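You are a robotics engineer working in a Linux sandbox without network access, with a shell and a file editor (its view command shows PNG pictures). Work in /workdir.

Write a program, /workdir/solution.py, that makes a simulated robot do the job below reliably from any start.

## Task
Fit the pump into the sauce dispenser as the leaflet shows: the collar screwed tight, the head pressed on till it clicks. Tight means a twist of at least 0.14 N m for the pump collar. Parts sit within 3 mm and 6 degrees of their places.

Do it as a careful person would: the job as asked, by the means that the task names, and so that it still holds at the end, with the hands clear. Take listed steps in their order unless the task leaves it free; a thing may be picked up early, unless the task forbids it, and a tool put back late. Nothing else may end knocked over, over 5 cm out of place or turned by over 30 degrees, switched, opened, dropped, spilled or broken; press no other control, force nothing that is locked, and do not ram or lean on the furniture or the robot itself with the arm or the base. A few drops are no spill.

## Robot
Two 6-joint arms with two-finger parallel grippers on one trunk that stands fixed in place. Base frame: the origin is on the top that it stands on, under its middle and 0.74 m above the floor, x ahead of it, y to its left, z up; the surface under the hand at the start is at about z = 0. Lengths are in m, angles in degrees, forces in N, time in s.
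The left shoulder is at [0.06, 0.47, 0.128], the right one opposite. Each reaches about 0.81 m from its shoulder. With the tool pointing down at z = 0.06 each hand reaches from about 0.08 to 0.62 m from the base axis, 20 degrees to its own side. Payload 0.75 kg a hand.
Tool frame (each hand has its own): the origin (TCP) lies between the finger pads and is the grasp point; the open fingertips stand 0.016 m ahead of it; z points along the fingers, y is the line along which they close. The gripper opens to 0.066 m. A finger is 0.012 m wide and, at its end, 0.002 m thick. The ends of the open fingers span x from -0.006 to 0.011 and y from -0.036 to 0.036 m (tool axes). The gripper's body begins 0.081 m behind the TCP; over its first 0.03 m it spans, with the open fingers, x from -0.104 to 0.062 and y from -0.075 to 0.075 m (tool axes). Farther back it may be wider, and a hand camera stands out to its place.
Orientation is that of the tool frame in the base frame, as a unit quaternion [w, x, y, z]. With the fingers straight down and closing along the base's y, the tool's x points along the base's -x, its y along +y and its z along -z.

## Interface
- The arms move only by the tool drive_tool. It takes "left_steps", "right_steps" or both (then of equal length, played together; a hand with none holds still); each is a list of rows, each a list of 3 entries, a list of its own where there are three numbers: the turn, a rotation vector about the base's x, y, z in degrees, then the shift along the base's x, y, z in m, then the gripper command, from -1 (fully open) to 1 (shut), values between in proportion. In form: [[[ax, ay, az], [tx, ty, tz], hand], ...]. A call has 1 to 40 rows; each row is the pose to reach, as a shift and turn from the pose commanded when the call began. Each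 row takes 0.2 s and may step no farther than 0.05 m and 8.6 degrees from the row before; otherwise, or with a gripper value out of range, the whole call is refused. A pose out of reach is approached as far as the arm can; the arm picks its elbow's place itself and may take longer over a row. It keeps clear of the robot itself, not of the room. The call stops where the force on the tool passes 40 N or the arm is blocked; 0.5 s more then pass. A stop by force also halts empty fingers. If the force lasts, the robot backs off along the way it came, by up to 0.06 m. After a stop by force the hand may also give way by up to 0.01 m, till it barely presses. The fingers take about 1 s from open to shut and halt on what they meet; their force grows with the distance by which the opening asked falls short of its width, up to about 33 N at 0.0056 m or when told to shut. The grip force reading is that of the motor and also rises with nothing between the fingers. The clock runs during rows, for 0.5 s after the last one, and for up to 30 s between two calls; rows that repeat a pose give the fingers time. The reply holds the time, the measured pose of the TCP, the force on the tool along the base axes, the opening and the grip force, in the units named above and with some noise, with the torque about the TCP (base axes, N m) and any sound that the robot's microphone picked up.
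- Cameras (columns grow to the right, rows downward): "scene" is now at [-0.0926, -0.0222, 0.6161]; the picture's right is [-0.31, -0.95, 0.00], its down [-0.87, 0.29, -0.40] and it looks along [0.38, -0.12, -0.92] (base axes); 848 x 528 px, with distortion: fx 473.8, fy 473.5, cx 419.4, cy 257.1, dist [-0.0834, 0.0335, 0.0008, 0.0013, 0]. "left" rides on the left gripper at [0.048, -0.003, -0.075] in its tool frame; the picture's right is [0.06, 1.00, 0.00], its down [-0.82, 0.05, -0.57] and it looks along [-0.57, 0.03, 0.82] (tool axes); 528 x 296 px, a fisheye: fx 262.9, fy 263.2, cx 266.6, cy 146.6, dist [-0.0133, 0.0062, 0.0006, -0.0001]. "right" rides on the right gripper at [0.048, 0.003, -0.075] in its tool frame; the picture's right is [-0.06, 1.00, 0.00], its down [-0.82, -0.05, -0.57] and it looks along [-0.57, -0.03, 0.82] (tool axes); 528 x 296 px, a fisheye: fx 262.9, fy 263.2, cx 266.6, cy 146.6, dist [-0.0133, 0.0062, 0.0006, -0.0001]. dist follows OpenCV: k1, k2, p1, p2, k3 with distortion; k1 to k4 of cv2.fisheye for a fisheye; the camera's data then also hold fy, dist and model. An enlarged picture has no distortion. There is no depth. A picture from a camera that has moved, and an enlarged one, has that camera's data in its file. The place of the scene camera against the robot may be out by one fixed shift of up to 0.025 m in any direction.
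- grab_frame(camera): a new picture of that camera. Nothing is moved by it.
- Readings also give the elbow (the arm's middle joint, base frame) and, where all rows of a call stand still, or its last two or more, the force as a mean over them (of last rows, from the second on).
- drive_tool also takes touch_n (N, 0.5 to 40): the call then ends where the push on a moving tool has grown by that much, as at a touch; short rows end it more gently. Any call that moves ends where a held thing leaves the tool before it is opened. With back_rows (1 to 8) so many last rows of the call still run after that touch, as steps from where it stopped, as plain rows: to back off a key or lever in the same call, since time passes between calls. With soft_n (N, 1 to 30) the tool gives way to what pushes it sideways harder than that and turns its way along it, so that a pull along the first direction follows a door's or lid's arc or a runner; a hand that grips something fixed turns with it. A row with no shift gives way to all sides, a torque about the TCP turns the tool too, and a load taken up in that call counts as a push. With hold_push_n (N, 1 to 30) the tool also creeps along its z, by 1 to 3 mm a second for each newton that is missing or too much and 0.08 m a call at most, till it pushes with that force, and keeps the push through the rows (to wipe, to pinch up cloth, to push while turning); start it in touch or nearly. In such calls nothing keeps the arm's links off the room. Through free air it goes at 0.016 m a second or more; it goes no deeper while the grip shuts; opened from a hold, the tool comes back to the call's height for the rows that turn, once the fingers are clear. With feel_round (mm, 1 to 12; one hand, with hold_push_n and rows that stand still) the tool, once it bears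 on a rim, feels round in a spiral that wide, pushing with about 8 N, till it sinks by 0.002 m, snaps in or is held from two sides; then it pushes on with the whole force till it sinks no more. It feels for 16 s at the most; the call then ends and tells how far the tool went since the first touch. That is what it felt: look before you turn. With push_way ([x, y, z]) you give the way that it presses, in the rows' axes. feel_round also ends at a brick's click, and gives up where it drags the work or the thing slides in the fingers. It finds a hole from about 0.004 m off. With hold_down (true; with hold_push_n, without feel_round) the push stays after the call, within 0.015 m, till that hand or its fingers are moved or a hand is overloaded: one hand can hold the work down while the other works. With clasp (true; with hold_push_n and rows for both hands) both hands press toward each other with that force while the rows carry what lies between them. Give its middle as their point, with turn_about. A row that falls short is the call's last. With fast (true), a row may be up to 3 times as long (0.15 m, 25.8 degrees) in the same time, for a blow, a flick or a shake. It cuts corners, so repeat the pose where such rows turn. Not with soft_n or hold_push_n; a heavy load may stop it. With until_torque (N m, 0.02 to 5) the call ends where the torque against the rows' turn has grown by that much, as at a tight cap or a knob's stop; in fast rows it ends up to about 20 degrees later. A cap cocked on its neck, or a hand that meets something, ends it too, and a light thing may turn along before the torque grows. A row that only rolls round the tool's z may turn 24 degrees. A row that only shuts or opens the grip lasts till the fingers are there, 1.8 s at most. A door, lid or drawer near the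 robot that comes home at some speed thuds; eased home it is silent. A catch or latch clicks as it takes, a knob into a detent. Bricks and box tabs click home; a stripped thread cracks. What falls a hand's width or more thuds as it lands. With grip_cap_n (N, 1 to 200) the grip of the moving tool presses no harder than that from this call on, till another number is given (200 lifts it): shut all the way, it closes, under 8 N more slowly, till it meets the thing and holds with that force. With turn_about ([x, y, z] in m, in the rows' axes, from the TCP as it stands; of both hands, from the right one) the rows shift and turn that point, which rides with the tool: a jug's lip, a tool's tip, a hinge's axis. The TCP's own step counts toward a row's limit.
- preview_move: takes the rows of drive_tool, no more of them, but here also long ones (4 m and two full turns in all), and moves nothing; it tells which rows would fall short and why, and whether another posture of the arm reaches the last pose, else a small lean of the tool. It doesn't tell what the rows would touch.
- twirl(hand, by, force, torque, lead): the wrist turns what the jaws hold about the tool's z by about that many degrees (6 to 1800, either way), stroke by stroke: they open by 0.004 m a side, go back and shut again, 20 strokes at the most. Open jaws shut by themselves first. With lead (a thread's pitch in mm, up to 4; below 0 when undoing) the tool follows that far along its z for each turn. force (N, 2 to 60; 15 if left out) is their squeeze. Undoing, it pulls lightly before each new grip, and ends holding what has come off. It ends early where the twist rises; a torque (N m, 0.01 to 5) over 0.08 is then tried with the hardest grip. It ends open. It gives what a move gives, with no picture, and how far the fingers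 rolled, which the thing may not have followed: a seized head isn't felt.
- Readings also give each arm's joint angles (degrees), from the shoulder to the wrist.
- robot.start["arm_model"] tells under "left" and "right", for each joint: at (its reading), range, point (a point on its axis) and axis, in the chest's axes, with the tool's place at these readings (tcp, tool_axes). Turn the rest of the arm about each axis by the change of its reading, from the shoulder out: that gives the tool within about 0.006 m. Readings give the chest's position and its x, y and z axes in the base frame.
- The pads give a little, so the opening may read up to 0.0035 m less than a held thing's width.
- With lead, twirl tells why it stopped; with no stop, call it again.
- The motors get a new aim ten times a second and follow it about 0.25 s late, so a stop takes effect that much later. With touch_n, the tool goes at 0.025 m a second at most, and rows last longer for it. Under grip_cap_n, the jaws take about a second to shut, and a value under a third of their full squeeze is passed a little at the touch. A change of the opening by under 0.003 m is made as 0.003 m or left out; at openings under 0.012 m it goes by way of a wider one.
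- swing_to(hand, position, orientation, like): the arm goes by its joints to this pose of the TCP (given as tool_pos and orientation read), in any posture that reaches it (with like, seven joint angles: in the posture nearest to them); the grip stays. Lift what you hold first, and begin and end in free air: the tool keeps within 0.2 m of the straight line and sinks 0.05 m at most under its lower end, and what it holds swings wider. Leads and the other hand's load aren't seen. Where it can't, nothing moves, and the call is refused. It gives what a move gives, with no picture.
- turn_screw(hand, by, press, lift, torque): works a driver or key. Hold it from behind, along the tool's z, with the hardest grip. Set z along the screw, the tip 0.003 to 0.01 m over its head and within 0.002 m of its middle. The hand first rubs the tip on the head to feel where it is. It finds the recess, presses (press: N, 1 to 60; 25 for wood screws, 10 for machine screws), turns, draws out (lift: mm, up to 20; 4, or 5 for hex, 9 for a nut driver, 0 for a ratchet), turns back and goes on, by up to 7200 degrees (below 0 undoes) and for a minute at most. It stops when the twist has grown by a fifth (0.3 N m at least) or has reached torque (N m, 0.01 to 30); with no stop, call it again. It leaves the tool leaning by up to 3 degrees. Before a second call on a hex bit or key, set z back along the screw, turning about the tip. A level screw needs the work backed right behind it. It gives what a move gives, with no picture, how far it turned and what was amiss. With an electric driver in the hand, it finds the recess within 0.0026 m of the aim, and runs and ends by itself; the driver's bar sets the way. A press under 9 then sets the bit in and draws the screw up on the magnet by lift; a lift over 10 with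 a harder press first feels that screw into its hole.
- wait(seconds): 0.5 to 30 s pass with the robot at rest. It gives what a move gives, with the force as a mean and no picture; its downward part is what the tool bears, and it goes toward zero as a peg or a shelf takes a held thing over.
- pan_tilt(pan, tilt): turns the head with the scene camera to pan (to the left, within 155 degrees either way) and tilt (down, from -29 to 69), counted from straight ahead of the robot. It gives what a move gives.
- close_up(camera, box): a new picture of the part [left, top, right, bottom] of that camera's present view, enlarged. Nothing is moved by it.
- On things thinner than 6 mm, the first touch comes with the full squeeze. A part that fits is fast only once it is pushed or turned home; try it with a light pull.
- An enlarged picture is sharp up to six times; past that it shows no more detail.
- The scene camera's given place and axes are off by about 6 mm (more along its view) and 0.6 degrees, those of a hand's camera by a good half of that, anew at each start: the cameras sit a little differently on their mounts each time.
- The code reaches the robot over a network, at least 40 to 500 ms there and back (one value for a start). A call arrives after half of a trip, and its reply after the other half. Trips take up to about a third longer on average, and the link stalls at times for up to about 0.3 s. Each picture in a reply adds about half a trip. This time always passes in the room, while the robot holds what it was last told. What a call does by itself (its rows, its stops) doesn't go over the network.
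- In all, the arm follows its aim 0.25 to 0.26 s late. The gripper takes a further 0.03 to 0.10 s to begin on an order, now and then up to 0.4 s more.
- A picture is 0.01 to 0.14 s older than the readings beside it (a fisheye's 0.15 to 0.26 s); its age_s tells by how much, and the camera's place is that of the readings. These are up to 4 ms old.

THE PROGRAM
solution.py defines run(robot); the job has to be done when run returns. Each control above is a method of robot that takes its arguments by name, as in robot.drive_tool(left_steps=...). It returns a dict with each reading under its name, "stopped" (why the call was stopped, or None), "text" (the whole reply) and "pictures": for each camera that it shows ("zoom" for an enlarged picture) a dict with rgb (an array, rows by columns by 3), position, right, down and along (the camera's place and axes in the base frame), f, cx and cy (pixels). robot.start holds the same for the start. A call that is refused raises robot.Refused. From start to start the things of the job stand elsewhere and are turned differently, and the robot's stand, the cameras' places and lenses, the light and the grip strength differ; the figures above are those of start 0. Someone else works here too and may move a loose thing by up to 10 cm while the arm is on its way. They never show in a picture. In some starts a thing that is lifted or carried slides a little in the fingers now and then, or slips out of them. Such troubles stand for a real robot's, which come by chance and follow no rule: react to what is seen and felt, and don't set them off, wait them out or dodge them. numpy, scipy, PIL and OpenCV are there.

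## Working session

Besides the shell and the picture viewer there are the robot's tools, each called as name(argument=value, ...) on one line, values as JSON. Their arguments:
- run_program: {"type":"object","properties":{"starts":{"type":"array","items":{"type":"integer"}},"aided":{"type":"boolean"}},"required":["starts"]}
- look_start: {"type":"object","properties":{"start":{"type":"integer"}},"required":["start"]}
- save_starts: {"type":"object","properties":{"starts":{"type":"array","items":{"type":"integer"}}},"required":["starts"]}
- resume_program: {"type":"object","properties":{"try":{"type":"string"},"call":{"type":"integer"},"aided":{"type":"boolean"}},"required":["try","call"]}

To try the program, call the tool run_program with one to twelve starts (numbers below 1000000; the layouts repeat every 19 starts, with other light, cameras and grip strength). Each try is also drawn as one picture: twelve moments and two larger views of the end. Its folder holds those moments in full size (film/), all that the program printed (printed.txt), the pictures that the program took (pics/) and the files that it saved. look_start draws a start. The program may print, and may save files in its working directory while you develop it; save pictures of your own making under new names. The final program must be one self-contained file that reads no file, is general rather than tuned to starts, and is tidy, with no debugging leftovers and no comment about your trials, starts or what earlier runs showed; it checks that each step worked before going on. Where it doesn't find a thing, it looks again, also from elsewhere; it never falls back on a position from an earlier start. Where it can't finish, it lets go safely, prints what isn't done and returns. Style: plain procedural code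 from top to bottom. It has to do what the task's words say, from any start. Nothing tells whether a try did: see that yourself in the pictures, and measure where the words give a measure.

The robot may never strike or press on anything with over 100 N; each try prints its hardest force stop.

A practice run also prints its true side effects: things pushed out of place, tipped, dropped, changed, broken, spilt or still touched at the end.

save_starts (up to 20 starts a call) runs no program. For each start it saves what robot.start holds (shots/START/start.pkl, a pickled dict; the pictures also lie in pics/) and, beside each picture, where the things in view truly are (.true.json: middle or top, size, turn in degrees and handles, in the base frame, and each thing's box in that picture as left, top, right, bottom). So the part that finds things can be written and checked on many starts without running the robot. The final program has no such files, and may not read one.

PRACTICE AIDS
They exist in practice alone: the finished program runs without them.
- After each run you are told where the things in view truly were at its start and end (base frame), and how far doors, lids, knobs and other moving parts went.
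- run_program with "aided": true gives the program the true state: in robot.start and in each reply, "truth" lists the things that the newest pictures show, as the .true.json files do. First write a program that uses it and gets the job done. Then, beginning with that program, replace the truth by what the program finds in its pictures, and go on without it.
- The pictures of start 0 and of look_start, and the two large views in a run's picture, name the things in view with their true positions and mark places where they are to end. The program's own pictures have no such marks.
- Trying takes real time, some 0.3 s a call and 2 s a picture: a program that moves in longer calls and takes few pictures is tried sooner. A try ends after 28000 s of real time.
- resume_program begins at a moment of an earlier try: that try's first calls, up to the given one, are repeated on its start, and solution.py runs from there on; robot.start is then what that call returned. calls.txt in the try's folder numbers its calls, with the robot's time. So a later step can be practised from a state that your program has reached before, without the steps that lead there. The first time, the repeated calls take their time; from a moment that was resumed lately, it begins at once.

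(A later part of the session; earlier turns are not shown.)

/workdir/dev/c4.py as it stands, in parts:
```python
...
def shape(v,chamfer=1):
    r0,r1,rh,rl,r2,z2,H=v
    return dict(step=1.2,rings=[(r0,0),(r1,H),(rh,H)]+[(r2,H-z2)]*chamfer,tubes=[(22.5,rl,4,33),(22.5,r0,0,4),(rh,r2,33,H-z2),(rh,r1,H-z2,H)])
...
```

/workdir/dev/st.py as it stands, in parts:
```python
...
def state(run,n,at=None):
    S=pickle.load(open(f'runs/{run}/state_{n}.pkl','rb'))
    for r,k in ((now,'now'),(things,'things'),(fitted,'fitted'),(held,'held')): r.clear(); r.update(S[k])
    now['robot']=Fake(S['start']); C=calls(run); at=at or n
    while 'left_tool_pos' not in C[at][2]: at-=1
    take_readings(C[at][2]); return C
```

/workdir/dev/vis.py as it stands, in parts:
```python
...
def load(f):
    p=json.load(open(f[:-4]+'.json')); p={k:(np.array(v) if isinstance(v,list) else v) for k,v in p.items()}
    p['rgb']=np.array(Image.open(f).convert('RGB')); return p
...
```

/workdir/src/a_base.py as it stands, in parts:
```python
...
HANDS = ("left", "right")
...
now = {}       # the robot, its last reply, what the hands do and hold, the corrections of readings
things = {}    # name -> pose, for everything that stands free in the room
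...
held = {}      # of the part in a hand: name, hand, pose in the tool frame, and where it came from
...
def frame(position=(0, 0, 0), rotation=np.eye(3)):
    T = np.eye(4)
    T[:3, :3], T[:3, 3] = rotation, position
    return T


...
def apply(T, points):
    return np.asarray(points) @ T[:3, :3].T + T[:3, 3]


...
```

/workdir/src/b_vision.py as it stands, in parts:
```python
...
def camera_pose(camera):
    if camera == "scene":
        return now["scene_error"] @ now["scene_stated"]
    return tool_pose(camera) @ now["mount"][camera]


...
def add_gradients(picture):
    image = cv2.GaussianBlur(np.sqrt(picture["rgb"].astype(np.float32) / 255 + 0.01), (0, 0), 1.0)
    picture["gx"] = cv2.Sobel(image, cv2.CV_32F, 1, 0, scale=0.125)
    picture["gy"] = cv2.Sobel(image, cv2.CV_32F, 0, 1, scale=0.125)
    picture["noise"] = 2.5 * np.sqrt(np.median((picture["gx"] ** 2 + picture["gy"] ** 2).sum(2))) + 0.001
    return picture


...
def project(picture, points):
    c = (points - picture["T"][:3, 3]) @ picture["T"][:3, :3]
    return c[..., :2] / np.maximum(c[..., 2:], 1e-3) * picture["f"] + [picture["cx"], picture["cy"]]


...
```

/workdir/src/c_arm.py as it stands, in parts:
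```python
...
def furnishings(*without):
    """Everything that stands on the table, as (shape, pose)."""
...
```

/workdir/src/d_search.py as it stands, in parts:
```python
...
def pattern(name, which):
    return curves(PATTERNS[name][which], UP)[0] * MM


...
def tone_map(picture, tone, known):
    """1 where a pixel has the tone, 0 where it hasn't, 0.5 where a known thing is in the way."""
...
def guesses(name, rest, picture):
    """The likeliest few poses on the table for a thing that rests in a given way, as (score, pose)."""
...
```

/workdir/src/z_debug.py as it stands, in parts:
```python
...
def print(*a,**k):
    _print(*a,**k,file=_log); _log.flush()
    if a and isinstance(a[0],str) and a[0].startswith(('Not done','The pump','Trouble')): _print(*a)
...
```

View /workdir/pics/m.png

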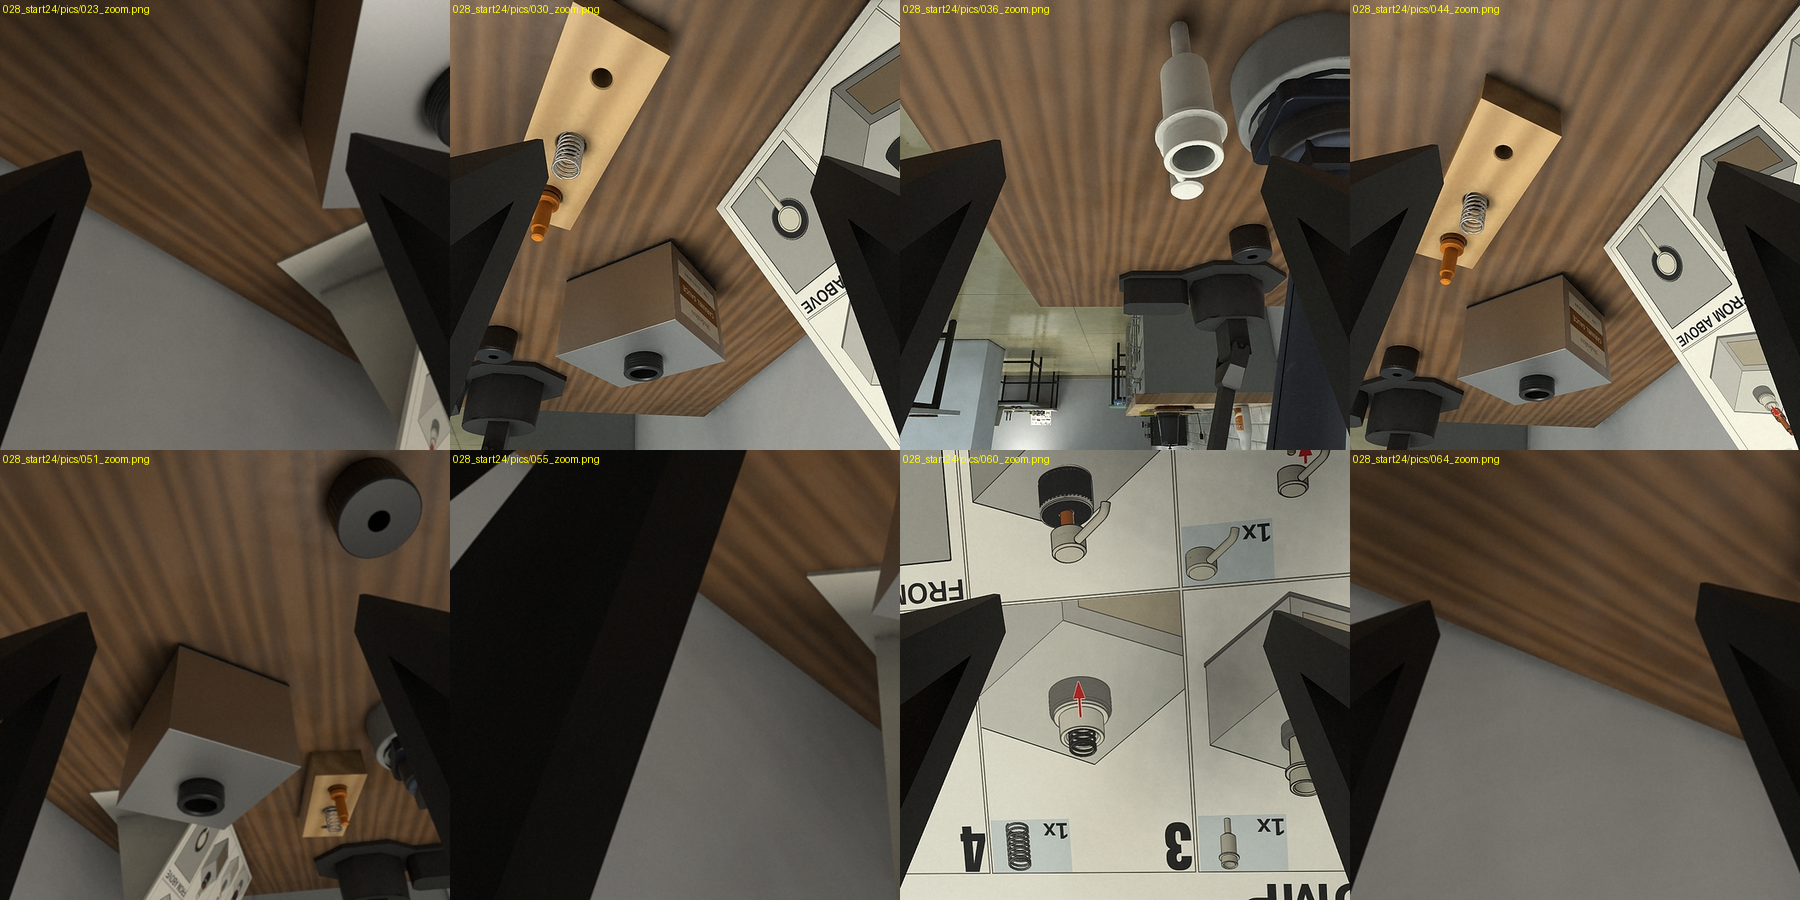

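```bash
cd /workdir && python3 -m dev.ov 4 450 028_start24 20-23
```

```text
(no output)
```

View /workdir/pics/m.png

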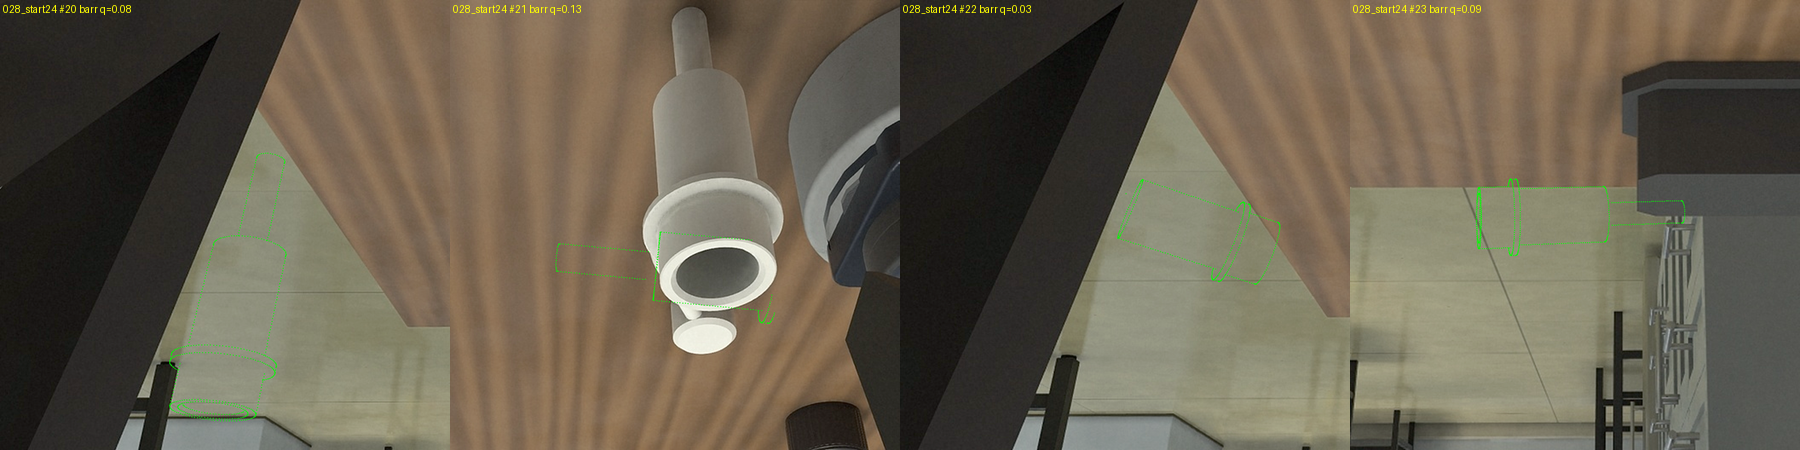

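```bash
cd /workdir && cat > dev/q5.py <<'E'
from dev.st import *
import cv2
from PIL import Image
state('028_start24',176,29); held.clear(); things.pop('barrel',None)
now['skew']={h:np.eye(4) for h in HANDS}
def pic(run,n):
    j=json.load(open(f'runs/{run}/pics/{n:03d}_zoom.json')); p=dict(j,rgb=np.array(Image.open(f'runs/{run}/pics/{n:03d}_zoom.png').convert('RGB'))); return p
p=pic('028_start24',36); print({k:v for k,v in p.items() if k!='rgb'},p['rgb'].shape)
p['T']=camera_pose('left'); print(p['T']); add_gradients(p)
colour = np.log(cv2.GaussianBlur(p["rgb"].astype(np.float32), (0, 0), 0.8) + 8)
colour = colour @ np.array([[1 / 3, -1, -0.5], [1 / 3, 0, 1], [1 / 3, 1, -0.5]], np.float32)
colour -= np.median(colour[colour[..., 1] <= np.percentile(colour[..., 1], 40)], 0)
t=tone_map(p,'light',furnishings('barrel'))
im=np.hstack([p['rgb'],np.dstack([t*255]*3).astype(np.uint8),(colour*200+128).clip(0,255).astype(np.uint8)])
for u in project(p,apply(frame([-0.096,0.036,0]),pattern('barrel',1))): cv2.circle(im,tuple(u.astype(int).tolist()),2,(255,0,0),-1)
Image.fromarray(im).save('pics/m.png')
H=p['rgb'].shape[0]
for y in (.1,.17,.22,.27,.32): print(colour[int(y*H),int(.63*H)])
print([(round(s,2),T[:3,3]) for s,T in guesses('barrel',np.eye(4),p)])
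E
python3 -m dev.q5
```

```text
{'position': [-0.1235, 0.2093, 0.2386], 'right': [0.9986, 0.0511, -0.0108], 'down': [0.0356, -0.5174, 0.8551], 'along': [0.0381, -0.8543, -0.5185], 'f': 435.7, 'cx': 267.6, 'cy': 266.1, 'age_s': 0.21} (528, 528, 3)
[[ 0.999  0.037  0.036 -0.124]
 [ 0.05  -0.518 -0.854  0.204]
 [-0.013  0.855 -0.519  0.236]
 [ 0.     0.     0.     1.   ]]
[-0.176  0.258  0.001]
[0.065 0.342 0.005]
[0.076 0.33  0.01 ]
[0.299 0.385 0.018]
[0.783 0.427 0.006]
[(np.float32(0.72), array([-0.265, -0.177,  0.   ])), (np.float32(0.66), array([-0.254, -0.143,  0.   ])), (np.float32(0.62), array([-0.139, -0.349,  0.   ])), (np.float32(0.54), array([-0.138, -0.387,  0.   ])), (np.float32(0.52), array([-0.17 , -0.338,  0.   ])), (np.float32(0.56), array([-0.276, -0.199,  0.   ]))]
```

View /workdir/pics/m.png

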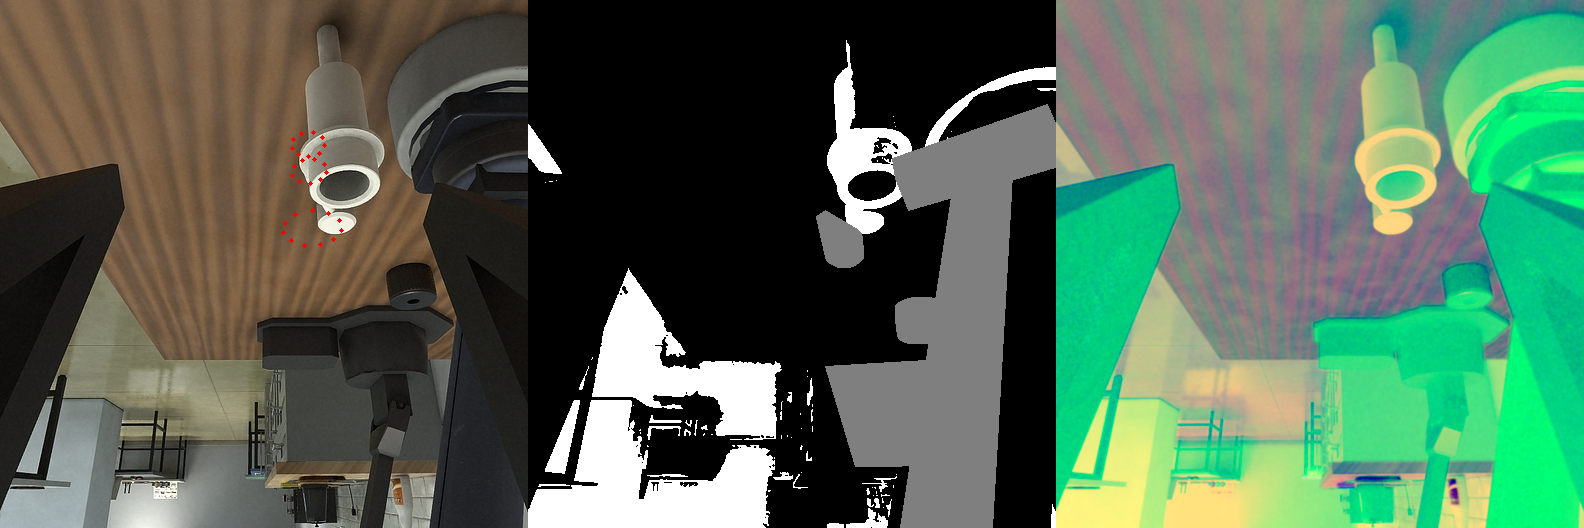

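```bash
cd /workdir && cat dev/s7.py; cat dev/t_plan.py; ls runs/020_start0 | head -20
```

```text
from dev.off import *
from dev.data import *
ns=load_core(); globals().update(ns); np.set_printoptions(precision=1,suppress=True,linewidth=200)
E=pickle.load(open('dev/scene_err.pkl','rb'))
for s in map(int,sys.argv[1:]):
    P=setup(ns,s,False); d=data(s)
    p=dict(d['kept'][0]['pic']); add_gradients(p)
    U,q=match([(dict(step=2,rings=[(50,38)]),np.eye(4))],np.eye(4),p,0.035,(25,25,25,.01,.01,.01),fixed_parts()[:1])
    p['T']=inv(U)@p['T']; print(s,'foot q %.2f'%q,(p['T']-E[s]@d['kept'][0]['pic']['T'])[:3,3]*1e3)
    for n in ('leaflet','dispenser','block','barrel','collar','head'):
        t=time.time(); G=guesses(n,np.eye(4),p)
        tr=P.get(n)
        print('   %-9s %.1fs'%(n,time.time()-t),' | '.join('%.2f d%.0f y%.0f'%(sc,norm((T-tr)[:2,3])*1e3,0 if n in ROUND else wrap(bearing(T[:,0])-bearing(tr[:,0]))) if tr is not None else '%.2f %s'%(sc,T[:2,3]*1e3) for sc,T in G[:4]),flush=True)
        if G: things[n]=G[0][1]
from dev.off import *
ns=load_core(); globals().update(ns); np.set_printoptions(precision=0,suppress=True)
for s in map(int,sys.argv[1:]):
    setup(ns,s); line_=''
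    for name,z in (('barrel',28),('spring',75),('plunger',115),('collar',104),('head',160)):
        if name not in things: continue
        t=time.time(); P=plans(name)
        if P:
            c,h,g=P[0]; line_+=f' | {name} {h[0]} p{angle_between(g[:3,2],-UP):.0f} c{c:.1f}'
        else: line_+=f' | {name} NONE'
        del things[name]; fitted[name]=rise(z*MM)
    print(s,line_,'%.1fs'%(time.time()-t),flush=True)
calls.txt
data.pkl
film
film.png
ov_001.pkl
ov_001_other.jpg
ov_002.pkl
ov_002_other.jpg
pics
printed.txt
solution.py
```

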